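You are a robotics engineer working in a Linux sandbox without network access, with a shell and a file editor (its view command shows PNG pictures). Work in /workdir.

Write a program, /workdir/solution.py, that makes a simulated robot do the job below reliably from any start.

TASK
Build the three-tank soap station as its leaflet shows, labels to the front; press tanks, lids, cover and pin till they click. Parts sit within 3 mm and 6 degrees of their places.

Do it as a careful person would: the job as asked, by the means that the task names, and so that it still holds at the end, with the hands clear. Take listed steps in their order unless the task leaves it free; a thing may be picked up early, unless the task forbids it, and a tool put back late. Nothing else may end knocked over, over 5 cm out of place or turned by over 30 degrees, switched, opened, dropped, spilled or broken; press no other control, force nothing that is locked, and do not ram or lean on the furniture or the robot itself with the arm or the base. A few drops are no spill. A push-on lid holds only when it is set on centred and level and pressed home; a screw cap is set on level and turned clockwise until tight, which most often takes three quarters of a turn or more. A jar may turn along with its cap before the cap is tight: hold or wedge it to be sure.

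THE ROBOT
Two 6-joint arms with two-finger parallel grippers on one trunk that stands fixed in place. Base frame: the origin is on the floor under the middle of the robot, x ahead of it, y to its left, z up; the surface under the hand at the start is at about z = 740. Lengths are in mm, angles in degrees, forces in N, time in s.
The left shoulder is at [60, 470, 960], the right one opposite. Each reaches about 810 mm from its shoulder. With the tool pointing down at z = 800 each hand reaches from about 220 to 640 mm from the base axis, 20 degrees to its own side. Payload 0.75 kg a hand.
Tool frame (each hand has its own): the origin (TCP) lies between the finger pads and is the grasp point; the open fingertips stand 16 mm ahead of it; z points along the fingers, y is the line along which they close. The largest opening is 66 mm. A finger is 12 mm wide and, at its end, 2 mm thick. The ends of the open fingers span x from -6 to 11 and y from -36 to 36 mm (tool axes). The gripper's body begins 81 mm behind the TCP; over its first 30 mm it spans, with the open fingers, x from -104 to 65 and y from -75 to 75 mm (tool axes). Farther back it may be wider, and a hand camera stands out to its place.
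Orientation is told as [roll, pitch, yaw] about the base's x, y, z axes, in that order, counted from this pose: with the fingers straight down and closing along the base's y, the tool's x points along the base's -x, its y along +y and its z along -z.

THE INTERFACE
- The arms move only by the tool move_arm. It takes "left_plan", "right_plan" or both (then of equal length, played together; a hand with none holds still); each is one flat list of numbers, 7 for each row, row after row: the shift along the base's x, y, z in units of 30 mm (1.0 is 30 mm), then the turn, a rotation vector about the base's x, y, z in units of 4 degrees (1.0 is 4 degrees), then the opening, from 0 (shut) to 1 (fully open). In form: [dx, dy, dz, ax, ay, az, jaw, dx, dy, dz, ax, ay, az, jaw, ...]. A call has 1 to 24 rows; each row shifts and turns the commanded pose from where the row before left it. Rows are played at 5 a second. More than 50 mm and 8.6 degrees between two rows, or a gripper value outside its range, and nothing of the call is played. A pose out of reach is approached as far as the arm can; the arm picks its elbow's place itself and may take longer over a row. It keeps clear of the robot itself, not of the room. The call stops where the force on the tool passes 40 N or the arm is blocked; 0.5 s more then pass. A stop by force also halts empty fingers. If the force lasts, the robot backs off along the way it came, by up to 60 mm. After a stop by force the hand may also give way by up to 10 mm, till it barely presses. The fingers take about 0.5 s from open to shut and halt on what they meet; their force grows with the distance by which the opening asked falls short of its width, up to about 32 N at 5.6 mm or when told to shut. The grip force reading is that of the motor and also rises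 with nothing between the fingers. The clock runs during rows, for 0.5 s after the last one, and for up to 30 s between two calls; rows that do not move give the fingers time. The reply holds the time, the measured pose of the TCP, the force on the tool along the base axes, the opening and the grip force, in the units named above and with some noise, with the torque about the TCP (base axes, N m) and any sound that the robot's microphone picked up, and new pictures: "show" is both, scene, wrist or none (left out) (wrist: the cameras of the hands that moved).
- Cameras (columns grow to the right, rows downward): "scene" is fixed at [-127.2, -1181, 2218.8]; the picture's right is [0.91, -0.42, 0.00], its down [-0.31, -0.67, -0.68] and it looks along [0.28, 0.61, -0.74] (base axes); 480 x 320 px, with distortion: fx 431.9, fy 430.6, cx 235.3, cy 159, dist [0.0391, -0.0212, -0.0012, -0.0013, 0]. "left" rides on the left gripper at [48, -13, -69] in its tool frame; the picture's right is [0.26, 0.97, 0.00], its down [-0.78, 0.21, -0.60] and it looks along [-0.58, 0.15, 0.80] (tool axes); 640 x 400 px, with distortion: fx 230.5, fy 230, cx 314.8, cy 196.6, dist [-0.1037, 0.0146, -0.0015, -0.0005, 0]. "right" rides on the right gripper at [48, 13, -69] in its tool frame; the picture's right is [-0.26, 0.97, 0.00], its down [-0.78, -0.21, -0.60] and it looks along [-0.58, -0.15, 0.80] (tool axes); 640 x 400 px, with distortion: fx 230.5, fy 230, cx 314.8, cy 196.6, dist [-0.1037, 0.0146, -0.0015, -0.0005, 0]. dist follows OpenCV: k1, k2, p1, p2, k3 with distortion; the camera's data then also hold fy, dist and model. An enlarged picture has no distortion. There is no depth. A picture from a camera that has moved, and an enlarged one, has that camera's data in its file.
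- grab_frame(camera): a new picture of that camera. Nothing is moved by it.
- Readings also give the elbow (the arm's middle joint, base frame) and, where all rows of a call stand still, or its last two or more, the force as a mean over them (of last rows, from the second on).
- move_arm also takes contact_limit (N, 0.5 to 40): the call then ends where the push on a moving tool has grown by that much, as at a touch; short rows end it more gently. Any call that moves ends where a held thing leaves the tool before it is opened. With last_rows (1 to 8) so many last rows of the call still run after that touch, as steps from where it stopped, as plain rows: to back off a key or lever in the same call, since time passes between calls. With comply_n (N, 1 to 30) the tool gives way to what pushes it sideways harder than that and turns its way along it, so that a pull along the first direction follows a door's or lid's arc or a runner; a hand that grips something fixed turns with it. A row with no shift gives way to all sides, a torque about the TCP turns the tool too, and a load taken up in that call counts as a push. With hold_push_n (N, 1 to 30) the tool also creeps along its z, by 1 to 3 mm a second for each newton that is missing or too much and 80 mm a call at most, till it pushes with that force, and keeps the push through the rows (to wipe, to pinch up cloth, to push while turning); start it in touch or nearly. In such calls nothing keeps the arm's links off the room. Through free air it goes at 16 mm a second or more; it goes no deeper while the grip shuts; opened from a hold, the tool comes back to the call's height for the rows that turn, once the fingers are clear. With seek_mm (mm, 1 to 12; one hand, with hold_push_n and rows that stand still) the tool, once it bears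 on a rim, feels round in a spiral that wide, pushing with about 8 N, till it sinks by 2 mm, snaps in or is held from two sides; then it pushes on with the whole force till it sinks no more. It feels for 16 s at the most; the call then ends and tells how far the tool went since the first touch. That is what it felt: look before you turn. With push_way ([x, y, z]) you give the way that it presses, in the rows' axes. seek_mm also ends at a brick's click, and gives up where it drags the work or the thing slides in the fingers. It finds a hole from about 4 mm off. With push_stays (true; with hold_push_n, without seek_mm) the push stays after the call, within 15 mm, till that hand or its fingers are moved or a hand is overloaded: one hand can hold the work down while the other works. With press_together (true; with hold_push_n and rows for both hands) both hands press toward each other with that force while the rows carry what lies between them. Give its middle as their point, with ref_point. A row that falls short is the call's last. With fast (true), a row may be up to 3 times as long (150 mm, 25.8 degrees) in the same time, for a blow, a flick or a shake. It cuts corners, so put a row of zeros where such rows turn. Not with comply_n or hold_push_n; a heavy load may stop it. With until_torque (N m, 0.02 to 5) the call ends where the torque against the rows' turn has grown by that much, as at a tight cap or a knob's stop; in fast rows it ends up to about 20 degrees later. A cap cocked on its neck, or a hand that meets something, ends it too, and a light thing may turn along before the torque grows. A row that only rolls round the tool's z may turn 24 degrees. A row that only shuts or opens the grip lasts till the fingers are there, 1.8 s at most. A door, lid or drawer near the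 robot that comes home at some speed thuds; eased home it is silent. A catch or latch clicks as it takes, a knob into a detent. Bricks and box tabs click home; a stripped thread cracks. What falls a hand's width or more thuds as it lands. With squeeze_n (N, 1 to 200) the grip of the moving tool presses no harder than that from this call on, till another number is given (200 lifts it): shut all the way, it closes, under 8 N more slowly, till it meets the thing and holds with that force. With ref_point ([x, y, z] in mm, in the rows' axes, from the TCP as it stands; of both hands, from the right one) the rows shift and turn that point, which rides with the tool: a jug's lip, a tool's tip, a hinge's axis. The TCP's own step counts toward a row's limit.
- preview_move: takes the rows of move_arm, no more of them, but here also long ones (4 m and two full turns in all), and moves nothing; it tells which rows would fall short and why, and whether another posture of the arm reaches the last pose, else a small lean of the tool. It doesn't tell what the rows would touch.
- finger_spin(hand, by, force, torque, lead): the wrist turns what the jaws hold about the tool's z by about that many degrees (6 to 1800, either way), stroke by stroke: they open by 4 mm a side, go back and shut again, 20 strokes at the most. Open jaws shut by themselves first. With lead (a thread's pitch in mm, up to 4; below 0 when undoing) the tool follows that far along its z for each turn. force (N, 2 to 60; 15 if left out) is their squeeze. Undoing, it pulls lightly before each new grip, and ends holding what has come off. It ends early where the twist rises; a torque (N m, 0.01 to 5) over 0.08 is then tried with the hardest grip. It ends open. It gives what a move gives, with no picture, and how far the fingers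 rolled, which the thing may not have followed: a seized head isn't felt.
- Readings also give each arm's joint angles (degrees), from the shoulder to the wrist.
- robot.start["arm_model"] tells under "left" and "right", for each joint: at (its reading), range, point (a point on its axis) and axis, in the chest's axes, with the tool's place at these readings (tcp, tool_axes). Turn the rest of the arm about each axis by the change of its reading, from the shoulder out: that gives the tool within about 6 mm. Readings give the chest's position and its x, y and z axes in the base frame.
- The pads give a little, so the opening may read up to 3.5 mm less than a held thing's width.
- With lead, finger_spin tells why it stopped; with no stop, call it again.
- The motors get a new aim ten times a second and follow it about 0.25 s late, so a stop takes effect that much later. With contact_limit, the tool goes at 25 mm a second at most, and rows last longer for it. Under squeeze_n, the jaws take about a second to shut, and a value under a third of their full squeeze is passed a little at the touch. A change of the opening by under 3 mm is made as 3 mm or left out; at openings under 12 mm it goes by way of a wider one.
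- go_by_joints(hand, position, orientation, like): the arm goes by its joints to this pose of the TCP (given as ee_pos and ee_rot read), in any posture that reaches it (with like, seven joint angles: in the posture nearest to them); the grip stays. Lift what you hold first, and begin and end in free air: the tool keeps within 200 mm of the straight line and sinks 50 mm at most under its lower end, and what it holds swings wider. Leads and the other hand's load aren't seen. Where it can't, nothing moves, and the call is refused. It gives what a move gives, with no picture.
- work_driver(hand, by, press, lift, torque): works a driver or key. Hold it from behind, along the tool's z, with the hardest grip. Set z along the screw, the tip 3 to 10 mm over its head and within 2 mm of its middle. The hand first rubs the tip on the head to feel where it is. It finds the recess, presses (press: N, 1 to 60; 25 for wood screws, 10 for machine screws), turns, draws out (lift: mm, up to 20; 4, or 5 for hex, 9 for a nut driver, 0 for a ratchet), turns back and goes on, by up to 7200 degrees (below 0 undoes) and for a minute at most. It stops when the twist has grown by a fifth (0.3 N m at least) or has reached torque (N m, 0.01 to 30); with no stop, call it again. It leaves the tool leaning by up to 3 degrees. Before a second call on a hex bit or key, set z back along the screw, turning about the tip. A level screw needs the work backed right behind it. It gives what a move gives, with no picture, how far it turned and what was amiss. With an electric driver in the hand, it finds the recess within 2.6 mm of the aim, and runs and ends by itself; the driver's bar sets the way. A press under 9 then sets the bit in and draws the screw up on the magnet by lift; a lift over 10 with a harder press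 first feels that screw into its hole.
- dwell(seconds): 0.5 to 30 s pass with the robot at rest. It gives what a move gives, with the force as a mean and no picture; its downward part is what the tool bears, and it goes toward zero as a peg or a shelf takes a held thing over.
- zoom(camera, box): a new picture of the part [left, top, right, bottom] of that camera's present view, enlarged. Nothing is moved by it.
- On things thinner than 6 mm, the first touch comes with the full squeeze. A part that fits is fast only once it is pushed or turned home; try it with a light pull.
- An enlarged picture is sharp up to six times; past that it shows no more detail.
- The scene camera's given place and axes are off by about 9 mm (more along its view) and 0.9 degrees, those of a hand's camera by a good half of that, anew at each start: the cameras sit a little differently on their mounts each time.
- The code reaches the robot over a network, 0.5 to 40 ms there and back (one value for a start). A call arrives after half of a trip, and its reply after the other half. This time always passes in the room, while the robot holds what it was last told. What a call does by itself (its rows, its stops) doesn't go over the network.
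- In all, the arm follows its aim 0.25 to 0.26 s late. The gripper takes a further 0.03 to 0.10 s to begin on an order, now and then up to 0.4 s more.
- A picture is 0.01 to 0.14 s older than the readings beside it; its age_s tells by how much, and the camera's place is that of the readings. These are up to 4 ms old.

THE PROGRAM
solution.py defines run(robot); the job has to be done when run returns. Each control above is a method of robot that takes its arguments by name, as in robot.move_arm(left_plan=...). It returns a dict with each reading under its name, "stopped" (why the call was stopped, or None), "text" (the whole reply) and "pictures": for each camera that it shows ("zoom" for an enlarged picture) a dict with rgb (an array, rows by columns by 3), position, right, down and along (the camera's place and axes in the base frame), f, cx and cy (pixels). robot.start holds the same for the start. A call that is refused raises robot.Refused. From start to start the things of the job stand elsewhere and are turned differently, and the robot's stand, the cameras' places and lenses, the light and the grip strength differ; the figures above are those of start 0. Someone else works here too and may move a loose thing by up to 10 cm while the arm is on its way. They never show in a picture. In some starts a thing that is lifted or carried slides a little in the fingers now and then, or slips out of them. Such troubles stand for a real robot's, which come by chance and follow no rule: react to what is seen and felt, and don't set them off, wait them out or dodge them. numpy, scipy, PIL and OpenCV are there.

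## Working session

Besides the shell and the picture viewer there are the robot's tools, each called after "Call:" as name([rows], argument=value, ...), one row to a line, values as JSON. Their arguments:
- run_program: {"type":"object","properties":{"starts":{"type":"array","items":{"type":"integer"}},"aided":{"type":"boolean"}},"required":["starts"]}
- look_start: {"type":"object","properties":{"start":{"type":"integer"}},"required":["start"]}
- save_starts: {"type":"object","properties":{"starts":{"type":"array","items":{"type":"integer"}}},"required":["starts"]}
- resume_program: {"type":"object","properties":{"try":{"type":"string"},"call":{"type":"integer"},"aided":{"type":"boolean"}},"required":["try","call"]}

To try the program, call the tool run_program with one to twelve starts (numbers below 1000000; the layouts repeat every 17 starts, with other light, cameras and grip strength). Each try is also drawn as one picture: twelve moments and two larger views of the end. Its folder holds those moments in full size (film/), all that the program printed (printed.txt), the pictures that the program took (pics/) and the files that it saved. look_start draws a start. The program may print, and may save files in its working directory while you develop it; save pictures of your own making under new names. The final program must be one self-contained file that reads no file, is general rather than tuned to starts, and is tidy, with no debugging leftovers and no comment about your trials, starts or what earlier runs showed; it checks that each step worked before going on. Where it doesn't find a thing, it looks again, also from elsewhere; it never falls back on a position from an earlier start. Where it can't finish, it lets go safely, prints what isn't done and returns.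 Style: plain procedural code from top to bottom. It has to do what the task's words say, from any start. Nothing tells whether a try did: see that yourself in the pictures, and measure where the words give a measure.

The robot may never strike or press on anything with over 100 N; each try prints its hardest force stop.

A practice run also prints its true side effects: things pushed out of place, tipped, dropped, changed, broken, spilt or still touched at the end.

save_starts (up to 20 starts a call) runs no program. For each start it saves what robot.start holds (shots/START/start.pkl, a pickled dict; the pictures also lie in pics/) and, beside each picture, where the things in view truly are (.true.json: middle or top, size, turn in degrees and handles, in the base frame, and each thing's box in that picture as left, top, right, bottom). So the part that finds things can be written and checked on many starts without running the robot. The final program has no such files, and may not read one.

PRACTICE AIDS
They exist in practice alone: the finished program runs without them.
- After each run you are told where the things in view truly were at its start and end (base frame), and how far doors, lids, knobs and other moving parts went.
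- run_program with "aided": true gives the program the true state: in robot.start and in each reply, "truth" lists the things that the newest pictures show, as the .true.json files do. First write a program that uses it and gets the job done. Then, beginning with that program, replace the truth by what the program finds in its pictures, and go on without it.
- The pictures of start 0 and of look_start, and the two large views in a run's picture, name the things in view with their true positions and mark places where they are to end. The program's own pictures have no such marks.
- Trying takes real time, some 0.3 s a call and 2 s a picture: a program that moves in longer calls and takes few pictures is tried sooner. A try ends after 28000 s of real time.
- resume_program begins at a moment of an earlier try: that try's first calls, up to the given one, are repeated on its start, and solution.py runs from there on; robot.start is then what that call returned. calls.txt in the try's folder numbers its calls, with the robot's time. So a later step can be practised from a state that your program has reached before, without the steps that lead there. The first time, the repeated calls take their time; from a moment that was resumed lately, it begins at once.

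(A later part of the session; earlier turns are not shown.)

```bash
cd /workdir; ls; wc -l src/*.py dev/*.py; ls runs | tail -5
```

```text
dev
pics
runs
shots
solution.py
src
start0
   205 src/10_geom.py
   100 src/20_shapes.py
    64 src/25_arm.py
   273 src/30_vision.py
   142 src/40_motion.py
   119 src/45_calib.py
   138 src/50_route.py
    82 src/55_kinds.py
   375 src/60_find.py
   145 src/70_plan.py
   375 src/80_work.py
    29 dev/ba_stand.py
    11 dev/body.py
     4 dev/build.py
    23 dev/cal1.py
    36 dev/cal2.py
    13 dev/cal3.py
    21 dev/dbg.py
     6 dev/ed.py
    13 dev/fit_board.py
    33 dev/fit_finger.py
    18 dev/fit_finger0.py
    20 dev/fit_finger2.py
    45 dev/fit_parts.py
    44 dev/fit_parts2.py
    17 dev/fit_stand.py
    14 dev/fr.py
   102 dev/lib.py
    15 dev/mont.py
    16 dev/mos.py
    14 dev/ortho.py
     8 dev/plat.py
    31 dev/t_collect.py
    16 dev/t_find.py
    24 dev/t_motion.py
    11 dev/t_plan.py
    14 dev/t_plan2.py
     4 dev/t_survey.py
    13 dev/t_work.py
    23 dev/t_x.py
     9 dev/truths.py
     8 dev/v1.py
    24 dev/v2.py
    10 dev/v3.py
     8 dev/v4.py
     4 dev/v5.py
    13 dev/v6.py
     8 dev/v7.py
    68 dev/xlib.py
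  2808 total
015_start8
016_start0
017_start0
018_start0
019_start0
```

```bash
cd /workdir; cat src/10_geom.py src/20_shapes.py src/25_arm.py
```

```text
import functools
import itertools
from types import SimpleNamespace as Record

import cv2
import numpy as np
from scipy.optimize import least_squares
from scipy.spatial import ConvexHull
from scipy.spatial.transform import Rotation

# ----------------------------------------------------------------------------
# Rigid poses (4 x 4, mm) and small steps (3 shifts in mm, 3 turns in degrees)
# ----------------------------------------------------------------------------

DEG = np.pi / 180
EX, EY, EZ = np.eye(3)


def unit(v):
    return v / np.maximum(np.linalg.norm(v, axis=-1, keepdims=True), 1e-9)


def turn(axis, degrees):
    """Rotation matrices; like the helpers below, it also takes stacks."""
    vector = np.asarray(axis, float) * (np.asarray(degrees, float)[..., None] * DEG)
    return Rotation.from_rotvec(vector.reshape(-1, 3)).as_matrix().reshape(*vector.shape, 3)


def rotvec(R):
    return Rotation.from_matrix(R.reshape(-1, 3, 3)).as_rotvec().reshape(R.shape[:-1]) / DEG


def pose(position=(0, 0, 0), R=np.eye(3)):
    T = np.zeros((*np.broadcast_shapes(np.shape(position)[:-1], R.shape[:-2]), 4, 4))
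    T[..., :3, :3], T[..., :3, 3], T[..., 3, 3] = R, position, 1
    return T


def inv(T):
    R = np.swapaxes(T[..., :3, :3], -1, -2)
    return pose(-(R @ T[..., :3, 3:])[..., 0], R)


def apply(T, points):
    origin = T[..., :3, 3] if T.ndim == 2 or np.ndim(points) == 1 else T[..., None, :3, 3]
    return np.asarray(points, float) @ np.swapaxes(T[..., :3, :3], -1, -2) + origin


def shifted(T, shift):
    return pose(T[..., :3, 3] + shift, T[..., :3, :3])


def stepped(T, step):
    """T shifted, and turned about its own origin, in the axes of its parent frame."""
    step = np.asarray(step, float)
    return pose(T[..., :3, 3] + step[..., :3], turn(step[..., 3:], 1) @ T[..., :3, :3])


def step_between(A, B):
    R = B[..., :3, :3] @ np.swapaxes(A[..., :3, :3], -1, -2)
    return np.concatenate([B[..., :3, 3] - A[..., :3, 3], rotvec(R)], -1)


def gap(A, B):
    """Distance and angle between two poses."""
    step = step_between(A, B)
    return np.linalg.norm(step[..., :3], axis=-1), np.linalg.norm(step[..., 3:], axis=-1)


def tilt_of(T):
    return np.arccos(np.clip(T[2, 2], -1, 1)) / DEG


def covariance(*sigmas):
    return np.diag(np.array(sigmas, float) ** 2)


def information(*sigmas):
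    return np.linalg.inv(covariance(*sigmas))


# ----------------------------------------------------------------------------
# Shapes: unions of convex solids, with lines drawn on their faces
# ----------------------------------------------------------------------------

def solid(points, bevel=0.0):
    points = np.array(points, float)
    hull = ConvexHull(points)
    rounded = np.round(hull.equations * [1e3, 1e3, 1e3, 20]) + 0.0
    _, first, face = np.unique(rounded, axis=0, return_index=True, return_inverse=True)
    face, planes, edges = face.ravel(), hull.equations[first], []
    for i, neighbours in enumerate(hull.neighbors):
        for k, j in enumerate(neighbours):
            n1, n2 = planes[face[i], :3], planes[face[j], :3]
            if i < j and n1 @ n2 < 0.9999:
                edges.append((*np.delete(hull.simplices[i], k), n1, n2))
    return Record(points=points, planes=planes, edges=edges, bevel=bevel, triangles=points[hull.simplices],
                  low=points.min(0), high=points.max(0))


def box(x0, x1, y0, y1, z0, z1, bevel=0.0):
    return solid(list(itertools.product((x0, x1), (y0, y1), (z0, z1))), bevel)


def circle(x, y, z, radius, n=20):
    a = np.arange(n) * 2 * np.pi / n
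    return np.c_[x + radius * np.cos(a), y + radius * np.sin(a), np.full(n, float(z))]


def lathe(x, y, *profile):
    """A round solid from (radius, height) pairs."""
    return solid(np.vstack([circle(x, y, z, r) for r, z in profile]))


def rectangle(x0, x1, y0, y1, z):
    return [(x0, y0, z), (x1, y0, z), (x1, y1, z), (x0, y1, z)]


def outline(points, normal=EZ):
    """A closed line on a face, such as the rim of a hole or of a label."""
    n = len(points)
    edges = [(i, (i + 1) % n, np.array(normal, float), np.array(normal, float)) for i in range(n)]
    return Record(points=np.array(points, float), planes=None, edges=edges, bevel=0.0)


def depth_outside(planes, points):
    """For each point and solid, a lower bound of the distance (below zero inside)."""
    flat = points @ planes.flat[:, :3].T + planes.flat[:, 3]
    return np.maximum.reduceat(flat, planes.starts, axis=-1)


def stack_planes(blocks):
    return Record(flat=np.vstack(blocks), starts=np.cumsum([0] + [len(b) for b in blocks[:-1]]))


def make_shape(parts, spacing):
    """Samples every edge of the parts that is not buried in, or flush with, another part."""
    solids = [p for p in parts if p.planes is not None]
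    planes = stack_planes([p.planes for p in solids])
    corners, rows, offset = np.vstack([p.points for p in parts]), [], 0
    for part in parts:
        for a, b, n1, n2 in part.edges:
            n = max(1, round(np.linalg.norm(part.points[a] - part.points[b]) / spacing))
            drawn = part.planes is None
            rows += [(a + offset, b + offset, (k + 0.5) / n, *n1, *n2, part.bevel, drawn)
                     for k in range(n)]
        offset += len(part.points)
    rows = np.array(rows)
    a, b = corners[rows[:, 0].astype(int)], corners[rows[:, 1].astype(int)]
    points, n1, n2, drawn = a + (b - a) * rows[:, 2:3], rows[:, 3:6], rows[:, 6:9], rows[:, 10] > 0
    along1, along2 = unit(n2 - n1 * np.sum(n1 * n2, 1)[:, None]), unit(n1 - n2 * np.sum(n1 * n2, 1)[:, None])

    def inside(p):
        return depth_outside(planes, p).min(1) < 0

    covered1, covered2 = inside(points + 0.1 * n1 - 0.2 * along1), inside(points + 0.1 * n2 - 0.2 * along2)
    beyond = inside(points + 0.1 * unit(n1 + n2))
    keep = drawn | ~((covered1 & covered2) | ((covered1 | covered2) & ~beyond))
    return Record(points=points[keep], tangent=unit(b - a)[keep], n1=n1[keep], n2=n2[keep],
                  bevel=rows[keep, 9], smooth=((np.sum(n1 * n2, 1) > 0.85) & ~drawn)[keep],
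                  source=rows[keep, :3], corners=corners, solids=solids, planes=planes,
                  low=corners.min(0), high=corners.max(0), centre=(corners.min(0) + corners.max(0)) / 2,
                  radius=np.linalg.norm(np.ptp(corners, axis=0)) / 2)


def ray_hits(shape, start, ends, far=1.0):
    """Which lines from one point toward the ends pass through the shape."""
    flat, starts = shape.planes.flat, shape.planes.starts
    slope = (ends - start) @ flat[:, :3].T
    slope[np.abs(slope) < 1e-9] = 1e-9
    t = -(flat[:, :3] @ start + flat[:, 3]) / slope
    enter = np.maximum.reduceat(np.where(slope < 0, t, 0.0), starts, axis=1)
    leave = np.minimum.reduceat(np.where(slope > 0, t, far), starts, axis=1)
    return (enter < leave).any(1)


def surface_points(solids, spacing):
    """Points about that far apart on the solids: their corners, then their edges, then their faces."""
    rims, faces = [s.points for s in solids], []
    for a, b in [s.points[list(edge[:2])] for s in solids for edge in s.edges]:
        rims.append(np.linspace(a, b, int(1.5 * np.linalg.norm(b - a) / spacing) + 2))
    for a, b, c in np.vstack([s.triangles for s in solids]):
        n = int(2 * max(np.linalg.norm(b - a), np.linalg.norm(c - a), np.linalg.norm(c - b)) / spacing) + 1
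        i, j = np.triu_indices(n + 1)
        faces.append(a + np.outer(i, b - a) / n + np.outer(j - i, c - a) / n)
    points = np.vstack(rims + faces)
    return points[np.unique(np.round(points / spacing) + 0.0, axis=0, return_index=True)[1]]


def clearance(points, slack, obstacles, enough=15.0):
    """For each set of points, the least distance from the obstacles, less each point's slack."""
    least, reach = np.full(len(points), enough), enough + np.broadcast_to(slack, points.shape[:2])
    low, high = points.min(1), points.max(1)
    for shape, T in obstacles:
        middle = apply(T, shape.centre)
        sets = np.flatnonzero(np.linalg.norm(middle - np.clip(middle, low, high), axis=1) < shape.radius + reach.max())
        local = apply(inv(T), points[sets])
        row, column = np.nonzero(np.maximum(shape.low - local, local - shape.high).max(-1) < reach[sets])
        local, row = local[row, column], sets[row]
        spare = reach[row, column]
        for part in shape.solids if len(row) else ():
            near = np.maximum(part.low - local, local - part.high).max(-1) < spare
            distance = (local[near] @ part.planes[:, :3].T + part.planes[:, 3]).max(1)
            np.minimum.at(least, row[near], distance - spare[near] + enough)
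    return least


# ----------------------------------------------------------------------------
# The kit. Each part's frame is as it sits in the stand: x to the back, z up
# ----------------------------------------------------------------------------

RACK_HOLES = (205, 280, 355)


def stand_parts():
    parts = [box(-40, 40, -108, 108, 0, 10, 0.8), box(32, 40, -93, 93, 10, 20, 0.5),
             box(-32, 32, -94, 94, 62, 78), box(-18, -13, -94, 94, 78, 81.8), box(23, 28, -94, 94, 78, 81.8)]
    for side in (-1, 1):
        parts += [box(-21.5, 31.5, 94 * side, 108 * side, 10, 200, 0.3), outline(circle(5, 101 * side, 200, 4.45))]
    for y in (-60, 0, 60):
        parts += [outline(circle(5, y, 78, 10.4)), outline(rectangle(-28, -22, y - 15.6, y + 15.6, 78))]
    for y in (-90, -30, 30, 90):
        section = ((-3.4, 78), (3.4, 78), (-3.4, 90), (3.4, 90), (0, 98))
        parts.append(solid([(x, y + dy, z) for x in (-10, 20) for dy, z in section]))
    return parts


def board_parts():
    """The board round the stand's first place, with the holders that the parts come in."""
    parts = [box(-184, 133.5, -418.5, 418.5, -10, 0, 1.5), box(-168, -132, 180, 380, 0, 34, 0.5),
             box(-62, -58, 165, 395, 0, 32), lathe(-155, -125, (11.5, 0), (11.5, 14.5))]
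    parts += [box(-155, -105, y - 4.5, y + 4.5, 0, 18) for y in (-340, -220)]
    return parts + [outline(circle(-150, y, 34, 10.4)) for y in RACK_HOLES]


def walls(x, y, thickness, z0, z1):
    return [box(-x, thickness - x, -y, y, z0, z1), box(x - thickness, x, -y, y, z0, z1),
            box(-x, x, -y, thickness - y, z0, z1), box(-x, x, y - thickness, y, z0, z1)]


def pan_parts():
    floor = solid([(x, y * side, z) for x, y in ((-36, 92.5), (31, 92.5), (36, 87.5)) for side in (-1, 1) for z in (0, 4)])
    return [floor, box(-61.3, -36, -14.5, 14.5, 0, 16, 1.0), *walls(36, 89.3, 2.5, 4, 12)]


def pump_parts():
    return [lathe(0, 0, (3, 0), (3, 8)), lathe(0, 0, (8, 8), (10, 10), (10, 32)), lathe(0, 0, (15, 32), (15, 35.7)),
            lathe(0, 0, (8, 35.7), (8, 50), (6, 52)), lathe(0, 0, (8.1, 41.5), (8.1, 44))]


def plate_parts():
    tongue = solid([(x, y * side, z) for y, z in ((15, 28), (15, 15.8), (13, 12.9)) for side in (-1, 1) for x in (4.7, 9.6)])
    return [box(-9.8, -0.5, -22, 22, 0, 28, 1.2), box(-9.8, 9.7, -22, 22, 28, 36, 1.2), tongue]


def tank_parts():
    label = [(-23, y, z) for y, z in ((-20, 41), (20, 41), (20, 69), (-20, 69))]
    return [box(-23, 23, -26, 26, 0, 4), *walls(23, 26, 2.3, 4, 98), outline(label, -EX),
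            outline(circle(0, 0, 0, 8.2), -EZ), outline(circle(0, 0, 4, 8.2))]


def lid_parts():
    return [box(-23, 23, -26, 26, 6.3, 17, 1.4), box(-20, 20, -23, 23, 0, 6.3, 1.0)]


def cover_parts():
    pegs = [lathe(0, y, (2.8, 0), (4, 2), (4, 14)) for y in (-101, 101)]
    return [box(-25, 25, -108, 108, 14, 23, 1.5), lathe(0, 0, (10, 23), (10, 36)), outline(circle(0, 0, 36, 5.6)), *pegs]


def pin_parts():
    return [lathe(0, 0, (2.5, 0), (4, 1.6), (4, 11)), lathe(0, 0, (7, 11), (7, 14)), box(-2.9, 2.9, -13, 13, 14, 36, 1.2)]


def finger_parts(side):
    """One finger with its tip's inner face at y = 0, in the tool's frame."""
    def inner(z):
        return 0.1 * (16 - z)

    wedge = [(x, y, 16) for x in (-2, 8.1) for y in (0, 1.65)] + [(-14, 25.5, -37.5)]
    wedge += [(x, y, z) for x, z in ((18.7, -37.5), (18.7, -55), (-27.3, -55)) for y in (inner(z), 25.5)]
    knuckle = [(x, y, z) for x, z, _ in circle(18.3, -49.4, 0, 9.1, 16) for y in (inner(z), 25.5)]
    window = [(x, inner(z), z) for x, z in ((1.85, -1.2), (10.2, -43.4), (-15.4, -49.1))]
    mirror = np.array([1, side, 1])
    return [solid(wedge * mirror), solid(knuckle * mirror), box(-15, 19.4, 7.3 * side, 25.5 * side, -81, -55),
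            outline(window * mirror, (0, -side, 0))]


def moved_parts(parts, shift):
    return [outline(p.points + shift, p.edges[0][2]) if p.planes is None else solid(p.points + shift, p.bevel)
            for p in parts]


def fingers_shape(width):
    return make_shape([p for side in (-1, 1) for p in moved_parts(finger_parts(side), side * width / 2 * EY)], 1.5)


STAND = make_shape(stand_parts(), 3)
BOARD = make_shape(board_parts(), 5)
HOLDERS = make_shape(board_parts()[1:], 50)
FINGERS = {side: make_shape(finger_parts(side), 20) for side in (-1, 1)}


def finger_blockers(T, width):
    return [(FINGERS[side], T @ pose(side * width / 2 * EY)) for side in (-1, 1)]


# ----------------------------------------------------------------------------
# Arm kinematics. Joints are counted for both arms as for the right one
# ----------------------------------------------------------------------------

UPPER_ARM, FOREARM, HAND = np.array([60.0, 0, 300]), 300.0, 199.7
JOINT_AXES = (EZ, EY, EY, EZ, EY, EZ)
JOINT_LINKS = (0 * EZ, UPPER_ARM, FOREARM * EZ, 0 * EZ, 0 * EZ, HAND * EZ)
JOINT_LOW = np.array([-120, -80, 24, -170, 10, -170.0])    # inside the real ranges, and clear of the
JOINT_HIGH = np.array([120, 66, 160, 170, 110, 170.0])     # stretched elbow and the straight wrist
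MIRROR = {"left": np.array([-1, 1, 1, -1, 1, -1]), "right": np.ones(6)}


def forward(joints):
    """The tool's pose from the shoulder, and each joint's place and axis."""
    R, p, places, axes = np.eye(3), np.zeros((*joints.shape[:-1], 3)), [], []
    for j, (axis, link) in enumerate(zip(JOINT_AXES, JOINT_LINKS)):
        R = R @ turn(axis, joints[..., j])
        places.append(p)
        axes.append(R @ axis)
        p = p + R @ link
    return pose(p, R), np.stack(places, -2), np.stack(axes, -2)


def jacobian(joints):
    """The tool's step for one degree of each joint."""
    T, places, axes = forward(joints)
    return np.hstack([np.cross(axes, T[:3, 3] - places) * DEG, axes]).T


def backward(T):
    """The joints for tool poses from the shoulder: elbow up, wrist bent the one way."""
    x, y, z = np.moveaxis(T[..., :3, 3] - HAND * T[..., :3, 2], -1, 0)
    upper, offset = np.linalg.norm(UPPER_ARM), np.arctan2(UPPER_ARM[0], UPPER_ARM[2])
    bend = np.arccos(np.clip((x * x + y * y + z * z - upper ** 2 - FOREARM ** 2) / (2 * upper * FOREARM), -1, 1))
    lean = np.arctan2(np.hypot(x, y), z) - np.arctan2(FOREARM * np.sin(bend), upper + FOREARM * np.cos(bend))
    waist, shoulder, elbow = np.arctan2(y, x) / DEG, (lean - offset) / DEG, (bend + offset) / DEG
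    W = turn(EY, -shoulder - elbow) @ turn(EZ, -waist) @ T[..., :3, :3]
    wrist = (np.arctan2(W[..., 1, 2], W[..., 0, 2]), np.arccos(np.clip(W[..., 2, 2], -1, 1)),
             np.arctan2(W[..., 2, 1], -W[..., 2, 0]))
    return np.stack([waist, shoulder, elbow, *(np.array(wrist) / DEG)], -1)


def joint_room(joints):
    """How many degrees the nearest joint limit is away."""
    return np.minimum(joints - JOINT_LOW, JOINT_HIGH - joints).min(-1)


def read_pose(reply, hand):
    R = Rotation.from_euler("xyz", reply[hand + "_ee_rot"], degrees=True).as_matrix()
    return pose(reply[hand + "_ee_pos"], R @ np.diag([-1.0, 1, -1]))


def joints_near(joints, T):
    """Joint readings, sharpened by the finer reading of the tool's pose from the shoulder."""
    J, weight = jacobian(joints), information(0.15, 0.15, 0.15, 0.05, 0.05, 0.05)
    miss = step_between(forward(joints)[0], T)
    return joints + np.linalg.solve(J.T @ weight @ J + np.eye(6) / 0.1 ** 2, J.T @ weight @ miss)


def read_joints(reply, hand, shoulder):
    joints = np.delete(reply[hand + "_joint angles"], 2) * MIRROR[hand]
    return joints_near(joints, shifted(read_pose(reply, hand), -shoulder))
```

```bash
cd /workdir; cat src/30_vision.py src/40_motion.py
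```

```text
# ----------------------------------------------------------------------------
# Pictures, and fitting a shape's edges to them
# ----------------------------------------------------------------------------

def camera_of(picture):
    u, _, vt = np.linalg.svd(np.array([picture["right"], picture["down"], picture["along"]]).T)
    return pose(picture["position"], u @ vt)


def make_view(picture, T, cast, fingers):
    """A picture without distortion, with its camera's pose and colour cast, and the fingers before it."""
    rgb, f = np.asarray(picture["rgb"]), picture["f"]
    K = np.array([[f, 0, picture["cx"]], [0, picture.get("fy", f), picture["cy"]], [0, 0, 1.0]])
    if picture.get("dist") is not None:
        maps = cv2.initUndistortRectifyMap(K, np.array(picture["dist"], float), None, K,
                                           rgb.shape[1::-1], cv2.CV_32FC1)
        rgb = cv2.remap(rgb, *maps, cv2.INTER_CUBIC, borderMode=cv2.BORDER_REPLICATE)
    return Record(rgb=rgb, K=K, T=T, cast=cast, fingers=fingers, size=np.array(rgb.shape[1::-1]), cache={})


def halved(view, times=1):
    for _ in range(times):
        if "half" not in view.cache:
            rgb = cv2.pyrDown(view.rgb)
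            view.cache["half"] = Record(rgb=rgb, K=view.K * [[0.5], [0.5], [1]], cast=view.cast, fingers=view.fingers,
                                        size=np.array(rgb.shape[1::-1]), cache={})
        view.cache["half"].T, view = view.T, view.cache["half"]
    return view


def project(view, points):
    p = (points - view.T[:3, 3]) @ view.T[:3, :3]
    return p[..., :2] / np.maximum(p[..., 2:], 1.0) * view.K[[0, 1], [0, 1]] + view.K[:2, 2], p[..., 2]


def rays(view, pixels):
    flat = (np.asarray(pixels, float) - view.K[:2, 2]) / view.K[[0, 1], [0, 1]]
    return np.concatenate([flat, np.ones_like(flat[..., :1])], -1) @ view.T[:3, :3].T


def in_picture(view, pixels, depth, margin=4):
    return (depth > 15) & np.all((pixels > margin) & (pixels < view.size - 1 - margin), -1)


def gradients(image, blur):
    image = cv2.GaussianBlur(image.astype(np.float32), (0, 0), blur)
    return [cv2.Sobel(image, cv2.CV_32F, *d, scale=1 / 8).reshape(*image.shape[:2], -1) for d in ((1, 0), (0, 1))]


def brightness_gradients(view):
    if "light" not in view.cache:
        view.cache["light"] = gradients(100 * np.log(view.rgb + np.float32(40)), 1.0)
    return view.cache["light"]


def chroma(rgb):
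    """Red and blue against green, as logarithms."""
    light = np.log(cv2.GaussianBlur(rgb.astype(np.float32), (0, 0), 1.0) + 8)
    return light[..., ::2] - light[..., 1:2]


def colour_map(view, colour):
    """How plainly each pixel has a colour, from 0 to 1."""
    if colour not in view.cache:
        red, blue = np.moveaxis(chroma(view.rgb) - np.float32(view.cast), -1, 0)
        lead = {"green": lambda: np.minimum(-red - 0.03, -blue + 0.02) / 0.15,
                "blue": lambda: np.minimum(-red - 0.04, blue) / 0.13,
                "red": lambda: (red + 1.1 * blue - 0.1) / 0.3,
                "orange": lambda: np.minimum(red + 0.1 * blue - 0.2, -blue - 0.3) / 0.17,
                "amber": lambda: np.minimum(((red - blue) * (view.rgb[..., 1] / np.float32(160) + 0.4) - 0.38) / 0.22,
                                            (red + 0.3 * blue + 0.02) / 0.08),
                "grey": lambda: (0.16 - np.hypot(red, blue)) / 0.09}[colour]()
        view.cache[colour] = np.clip(lead, 0, 1)
    return view.cache[colour]


def colour_gradients(view, colour):
    if ("slope", colour) not in view.cache:
        view.cache["slope", colour] = gradients(colour_map(view, colour), 1.3)
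    return view.cache["slope", colour]


def behind(view, points, others):
    """Which points the fingers or other things hide from the camera."""
    eye, hidden = view.T[:3, 3], np.zeros(len(points), bool)
    for shape, T in [(finger, view.T @ T) for finger, T in view.fingers] + list(others):
        lines, middle = points - eye, apply(T, shape.centre) - eye
        share = np.clip(lines @ middle / np.sum(lines * lines, 1), 0, 1)
        near = (np.linalg.norm(lines * share[:, None] - middle, axis=1) < shape.radius) & ~hidden
        if near.any():
            back = inv(T)
            hidden[near] = ray_hits(shape, apply(back, eye), apply(back, points[near]))
    return hidden


def visible_edges(shape, T, view, others=()):
    """The shape's edge samples that the view shows: where, which way, and whether on its outline."""
    eye = apply(inv(T), view.T[:3, 3])
    sight = unit(eye - shape.points)
    front1, front2 = np.sum(shape.n1 * sight, 1) > 0, np.sum(shape.n2 * sight, 1) > 0
    rim = front1 != front2
    index = np.flatnonzero((rim | (front1 & ~shape.smooth)) & in_picture(view, *project(view, apply(T, shape.points))))
    sight, rim, points, tangent = sight[index], rim[index], shape.points[index], shape.tangent[index]
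    n1, n2, bevel = shape.n1[index], shape.n2[index], shape.bevel[index, None]
    across = np.cross(tangent, sight)
    lengthwise = np.linalg.norm(across, axis=1) < 0.15
    across = unit(across) * np.where(np.sum(across * (n1 + n2), 1) < 0, -1, 1)[:, None]
    hidden = lengthwise | ray_hits(shape, eye, points + 0.5 * sight + 0.15 * unit(n1 + n2))
    outer = rim & ~ray_hits(shape, eye, points + 0.7 * across, far=9.0)
    points = points + bevel * (np.where(rim[:, None], across, unit(n1 + n2)) - n1 - n2)
    world = apply(T, points)
    keep = ~hidden & ~behind(view, world + 1.5 * sight @ T[:3, :3].T, others)
    world, across = world[keep], across[keep] @ T[:3, :3].T
    pixels, depth = project(view, world)
    way = unit(project(view, world + 0.1 * tangent[keep] @ T[:3, :3].T)[0] - pixels)
    normal = np.c_[-way[:, 1], way[:, 0]]
    normal *= np.where(np.sum(normal * (project(view, world + 0.1 * across)[0] - pixels), 1) < 0, -1, 1)[:, None]
    return Record(index=index[keep], points=points[keep], pixels=pixels, depth=depth, normal=normal,
                  outer=outer[keep], view=view)


def sample_gradient(grads, edges, reach):
    """The gradient across and along each edge, on a line of pixels across it."""
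    n, offsets = edges.normal[:, None], np.arange(-reach, reach + 1)[None, :, None]
    way = np.stack([-n[..., 1], n[..., 0]], -1)
    total = 0
    for side in (-1.5, 0, 1.5):
        at = (edges.pixels[:, None] + offsets * n + side * way).astype(np.float32)
        total = total + np.array([cv2.remap(g, at, None, cv2.INTER_LINEAR).reshape(*at.shape[:2], -1) for g in grads]) / 3
    return total[0] * n[..., :1] + total[1] * n[..., 1:], total[0] * way[..., :1] + total[1] * way[..., 1:]


def edge_candidates(edges, reach, colour, count=4):
    """The best few picture edges near each sample: offsets (px) and merits (0 to 1)."""
    across, along = sample_gradient(brightness_gradients(edges.view), edges, reach)
    strength = np.linalg.norm(across, axis=-1)
    merit = np.maximum(strength - 1.5 * np.linalg.norm(along, axis=-1) - 0.4, 0)
    merit = merit / (merit + 1.5)
    if colour:
        fall = -sample_gradient(colour_gradients(edges.view, colour), edges, reach)[0][..., 0]
        fall = np.maximum(fall, 0)
        merit = np.where(edges.outer[:, None], merit * (0.15 + fall / (fall + 0.04)), merit * 0.5)
    left, middle, right = strength[:, :-2], strength[:, 1:-1], strength[:, 2:]
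    merit = np.where((middle > left) & (middle >= right), merit[:, 1:-1], 0)
    offset = np.arange(1 - reach, reach) + np.clip(0.5 * (left - right) / np.minimum(left - 2 * middle + right, -1e-6), -.5, .5)
    best = np.argsort(-merit, axis=1)[:, :count]
    return np.take_along_axis(offset, best, 1), np.take_along_axis(merit, best, 1)


def pixel_slopes(edges, world, origin):
    """How each sample moves across its edge (px) with a step of the pose."""
    view = edges.view
    p = (world - view.T[:3, 3]) @ view.T[:3, :3]
    n = edges.normal * view.K[[0, 1], [0, 1]] / p[:, 2:]
    g = np.c_[n, -np.sum(n * p[:, :2], 1) / p[:, 2]] @ view.T[:3, :3].T
    return np.c_[g, np.cross(world - origin, g) * DEG]


def match_edges(edges, world, sigma):
    """Each sample's likeliest picture edge: its offset from the sample and a robust weight."""
    moved = np.sum((project(edges.view, world)[0] - edges.pixels) * edges.normal, 1)
    miss = edges.offsets - moved[:, None]
    weight = edges.merits / (1 + (miss / sigma) ** 2) ** 2
    best = np.argmax(weight, 1)[:, None]
    return np.take_along_axis(miss, best, 1)[:, 0], np.take_along_axis(weight, best, 1)[:, 0]


def fit_pose(shape, T, views, prior, colour=None, others=(), reaches=(12, 6, 4), anchor=None):
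    """Refines a pose on the views' edges, held toward the anchor by the prior's information."""
    anchor = T if anchor is None else anchor
    result = Record(T=T, info=np.zeros((6, 6)), score=0.0, count=0, worth=0.0)
    for reach in reaches:
        sets = [e for e in (visible_edges(shape, T, v, others) for v in views) if len(e.index) > 3]
        count = sum(len(e.index) for e in sets)
        if count < 12:
            return result
        for edges in sets:
            edges.offsets, edges.merits = edge_candidates(edges, reach + 1, colour)
        for sigma in np.array([0.6, 0.45, 0.3, 0.25]) * reach:
            H, g, total = np.zeros((6, 6)), np.zeros(6), 0.0
            for edges in sets:
                world = apply(T, edges.points)
                miss, weight = match_edges(edges, world, sigma)
                J = pixel_slopes(edges, world, T[:3, 3])
                share = weight * min(1.0, 60 / len(weight)) / max(0.5, sigma / 3) ** 2
                H, g, total = H + J.T @ (J * share[:, None]), g + J.T @ (share * miss), total + weight.sum()
            T = stepped(T, np.linalg.solve(H + prior, g + prior @ step_between(T, anchor)))
    chance = sum(np.sum(np.where(edges.outer | (colour is None), 0.24, 0.12)) for edges in sets)
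    return Record(T=T, info=H, score=total / count, count=count, worth=total - chance)


def edge_maps(view, spread, colour=None):
    """For 16 directions, how near each pixel is to an edge (or to the colour's outline) facing that way."""
    key = ("maps", spread, colour)
    if key not in view.cache:
        gx, gy = colour_gradients(view, colour) if colour else brightness_gradients(view)
        gx, gy, maps = gx.mean(-1), gy.mean(-1), []
        disc = cv2.getStructuringElement(cv2.MORPH_ELLIPSE, (2 * spread + 1,) * 2)
        for a in np.arange(16 if colour else 8) * np.pi / 8:
            c, s = np.float32(np.cos(a)), np.float32(np.sin(a))
            across, along = cv2.blur(gx * c + gy * s, (3, 3)), cv2.blur(np.abs(gy * c - gx * s), (3, 3))
            merit = np.maximum((-30 * across - 30 * along if colour else np.abs(across) - 1.5 * along) - 0.3, 0)
            maps.append(cv2.GaussianBlur(cv2.dilate(merit / (merit + 1.5), disc), (0, 0), 0.7 * spread))
        view.cache[key] = np.array(maps if colour else maps * 2)
    return view.cache[key]


def score_steps(edges, T, steps, spread, colour=None, most=250):
    """How well the edges would lie on the picture after each of many steps of the pose."""
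    use = np.flatnonzero(edges.outer) if colour else np.arange(len(edges.index))
    if len(use) < 8:
        return np.zeros(len(steps))
    use = use[::len(use) // most + 1]
    turns = Rotation.from_rotvec(steps[:, 3:] * DEG).as_matrix()
    world = (edges.points[use] @ T[:3, :3].T) @ turns.transpose(0, 2, 1) + (T[:3, 3] + steps[:, :3])[:, None]
    pixels, depth = project(edges.view, world)
    seen = in_picture(edges.view, pixels, depth)
    x, y = np.moveaxis(np.where(seen[..., None], pixels + 0.5, 0).astype(int), -1, 0)
    direction = np.round(np.arctan2(edges.normal[use, 1], edges.normal[use, 0]) * 8 / np.pi).astype(int) % 16
    return np.where(seen, edge_maps(edges.view, spread, colour)[direction, y, x], 0.15).mean(1)


def best_steps(shape, T, view, steps, spread, colour, others, count):
    """The poses after the best few of the steps that differ in the picture."""
    scores = score_steps(visible_edges(shape, T, view, others), T, steps, spread, colour)
    corners, found = shape.corners[::len(shape.corners) // 12 + 1], []
    for i in np.argsort(-scores)[:150]:
        guess = stepped(T, steps[i])
        pixels = project(view, apply(guess, corners))[0]
        if all(np.median(np.linalg.norm(pixels - p, axis=1)) > 1.5 * spread for _, p in found):
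            found.append((guess, pixels))
            if len(found) == count:
                break
    return [guess for guess, _ in found]


def search_pose(shape, T, view, cov, colour=None, others=(), tries=3, samples=1500):
    """A few likely poses round T, by random steps that narrow on the best."""
    rng, root = np.random.default_rng(1), np.linalg.cholesky(cov).T
    poses = best_steps(shape, T, view, rng.normal(size=(samples, 6)) @ root, 6, colour, others, tries)
    for k, spread in enumerate((6, 4, 2)):
        steps = rng.normal(size=(500, 6)) @ root * rng.random((500, 1)) * 0.4 / 2 ** k
        scores = [score_steps(visible_edges(shape, guess, view, others), guess, steps, spread, colour) for guess in poses]
        poses = [stepped(guess, steps[np.argsort(-score)[:4]].mean(0)) for guess, score in zip(poses, scores)]
    return poses


def coarseness(shape, T, cov, view):
    """How often to halve a view till the doubt of the pose spans a few pixels only."""
    depth = max(project(view, apply(T, shape.centre))[1], 40)
    doubt = np.sqrt(np.diag(cov)[:3].max() + np.diag(cov)[3:].max() * (0.7 * shape.radius * DEG) ** 2)
    scale = view.K[0, 0] / depth
    return int(np.clip(min(np.log2(doubt * scale / 4), np.log2(shape.radius * scale / 22)), 0, 3))


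def locate(shape, T, cov, views, colour=None, others=(), tries=2, samples=1500):
    """The best fit of a shape that is thought to be at T, with that covariance, in views from one place."""
    prior, fits = np.linalg.inv(cov), []
    coarse = coarseness(shape, T, cov, views[0])
    for guess in [T] + search_pose(shape, T, halved(views[0], coarse), cov, colour, others, tries, samples):
        steps = [halved(views[0], k) for k in range(coarse, 0, -1)]
        if len(views) > 1:
            closer = int(np.log2(views[-1].K[0, 0] / views[0].K[0, 0]))
            steps += [views[0]] + [halved(views[-1], k) for k in range(closer - 1, 0, -1)]
        for view in steps:
            guess = fit_pose(shape, guess, [view], prior, colour, others, (6, 4), T).T
        fit = fit_pose(shape, guess, views, prior, colour, others, (7, 4) if steps else (9, 6, 4), T)
        step = step_between(T, fit.T)
        fit.merit, fit.cov = fit.score - 0.003 * step @ prior @ step, np.linalg.inv(fit.info + prior)
        fits.append(fit)
    return max(fits, key=lambda fit: fit.merit)


# ----------------------------------------------------------------------------
# Moving an arm. The joints lag their aim by sag and friction, which are learnt
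# on the way; the aim is kept by counting the rows
# ----------------------------------------------------------------------------

FULL_WIDTH = 66.0
FRICTION = np.array([0.22, 0.85, 0.55, 0.3, 0.3, 0.3])        # degrees
STIFFNESS = np.array([3.5, 3.1, 6.5, 0.9, 2.0, 0.3])          # N m per degree


class Trouble(Exception):
    """A step did not go as planned."""


def make_arm(start, hand):
    shoulder = np.array(start["arm_model"][hand]["point"][1]) + [0, 0, round(start["chest position"][2])]
    joints = read_joints(start, hand, shoulder)
    side = 1 if hand == "left" else -1
    return Record(hand=hand, side=side, shoulder=shoulder, joints=joints, parked=np.array([12.0 * side, -25, 105, 0, 85, 0]),
                  aim=forward(joints)[0], lag=np.c_[np.zeros(6), FRICTION], lean=np.zeros(6),
                  lag_cov=np.array([np.diag([0.3, 0.1 * f]) for f in FRICTION]),
                  lens=start["pictures"][hand], camera=inv(read_pose(start, hand)) @ camera_of(start["pictures"][hand]),
                  cast=np.median(chroma(start["pictures"][hand]["rgb"]), axis=(0, 1)), error=np.zeros(18),
                  opening=FULL_WIDTH, width=FULL_WIDTH, held=None, way_back=[])


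def take_readings(cell, reply):
    cell.heard, cell.reply = cell.heard + reply["text"], reply
    if "heard" in reply["text"] or reply["stopped"]: note("HEARD", [l for l in reply["text"].split("\n") if not l.startswith(("left", "right", "chest", "time_s"))], reply["stopped"])
    for arm in cell.arms:
        arm.joints = read_joints(reply, arm.hand, arm.shoulder)
        arm.width = reply[arm.hand + "_width"]


def force_on(cell, arm):
    return np.linalg.norm(cell.reply[arm.hand + "_contact_force"])


def base_pose(arm):
    return stepped(pose(arm.shoulder), arm.error[6:12])


def tool_pose(arm, joints=None):
    """Where the tool truly is at these readings, by the errors learnt so far."""
    return base_pose(arm) @ forward((arm.joints if joints is None else joints) + arm.error[:6])[0]


def joints_for(arm, T):
    return backward(inv(base_pose(arm)) @ T) - arm.error[:6]


def learn_lag(arm, travel):
    """One Kalman step for each joint that was last driven one way."""
    seen = backward(arm.aim) - arm.joints
    arm.lag_cov[:, 0, 0] += 0.003 + 0.002 * travel
    arm.lag_cov[:, 1, 1] += 0.0001 + 0.00005 * travel
    for j in np.flatnonzero(arm.lean):
        h, P = np.array([1, arm.lean[j]]), arm.lag_cov[j]
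        gain = P @ h / (h @ P @ h + 0.1 ** 2)
        arm.lag[j] += gain * np.clip(seen[j] - h @ arm.lag[j], -1.5, 1.5)
        arm.lag_cov[j] = P - np.outer(gain, h @ P)
    arm.lag[:, 1] = np.clip(arm.lag[:, 1], 0.3 * FRICTION, 2.5 * FRICTION)


def send_aims(cell, arm, aims, **options):
    """Plays tool poses as rows. Returns why the robot stopped, if it did."""
    poses = [arm.aim]
    for aim in aims:
        step = step_between(poses[-1], aim)
        count = int(max(np.linalg.norm(step[:3]) / 48, np.linalg.norm(step[3:]) / 8.3)) + 1
        poses += list(stepped(poses[-1], np.outer(np.arange(1, count + 1) / count, step)))
    poses = np.array(poses)
    rows = np.c_[step_between(poses[:-1], poses[1:]) / [30, 30, 30, 4, 4, 4], np.full(len(poses) - 1, arm.opening / FULL_WIDTH)]
    for first in range(0, len(rows), 24):
        reply = cell.robot.move_arm(**{arm.hand + "_plan": rows[first:first + 24].ravel().tolist()}, **options)
        take_readings(cell, reply)
        if reply["stopped"]:
            arm.aim = forward(arm.joints)[0]
            arm.lag_cov[:, 0, 0] += 0.3
            return reply["stopped"]
    arm.aim = poses[-1]
    return None


def drive(cell, arm, path, torque=None, **options):
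    """Moves through joint angles, one a row. A torque is added when the tool is to press."""
    start, reached, aims = arm.joints, arm.joints, []
    for joints in path:
        arm.lean = np.sign(joints - reached) * (np.abs(joints - reached) > 0.04)
        reached = np.where(arm.lean, joints, reached)
        aims.append(joints + arm.lag[:, 0] + arm.lag[:, 1] * arm.lean + (0 if torque is None else torque / STIFFNESS))
    stopped = send_aims(cell, arm, forward(np.array(aims))[0], **options)
    if stopped:
        raise Trouble(f"the {arm.hand} arm stopped: {stopped}")
    if torque is None:
        if force_on(cell, arm) > 24:
            raise Trouble(f"the {arm.hand} hand has met something")
        note("   drive", len(path), step_between(forward(path[-1])[0], forward(arm.joints)[0])[:3], cell.reply[arm.hand + "_contact_force"], (10 * (path[-1] - start)).round().astype(int), (100 * (arm.joints - path[-1])).round().astype(int), (100 * arm.lag[:, 1]).round().astype(int))
        learn_lag(arm, np.abs(arm.joints - start).max())


def joint_path(start, end, speed=1.0):
    """Rows from one posture to another, slowing toward the end."""
    poses = forward(np.linspace(start, end, 9))[0]
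    distance, angle = gap(poses[:-1], poses[1:])
    count = int(max(distance.max() / 36, angle.max() / 7) * 8 / speed) + 1
    shares = np.r_[np.arange(1, count), count - 0.4, count - 0.1, count] / count
    return start + np.outer(shares, end - start)


def torque_for(arm, force):
    return jacobian(arm.joints)[:3].T @ force / (1000 * DEG)


def move_tool(cell, arm, end, step=8.0):
    path = line_path(arm, end, step)
    if joint_room(path).min() < -5 or np.abs(np.diff(np.vstack([arm.joints, path]), axis=0)).max() > 25:
        raise Trouble(f"the {arm.hand} arm cannot go straight there")
    drive(cell, arm, path)


def settle(cell, arm, T, within, tries=4):
    """Corrects the tool's pose till it is off by less than so many mm and degrees."""
    for _ in range(tries):
        if max(gap(tool_pose(arm), T)) < within:
            break
        move_tool(cell, arm, T, 4.0)


def set_jaw(cell, arm, opening):
    arm.opening = opening
    if stopped := send_aims(cell, arm, [arm.aim, arm.aim]):
        raise Trouble(f"the {arm.hand} hand stopped: {stopped}")


def line_path(arm, end, step=8.0):
    start = tool_pose(arm)
    distance, angle = gap(start, end)
    count = int(max(distance / step, angle * 4 / step)) + 1
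    return joints_for(arm, stepped(start, np.outer(np.arange(1, count + 1) / count, step_between(start, end))))
```

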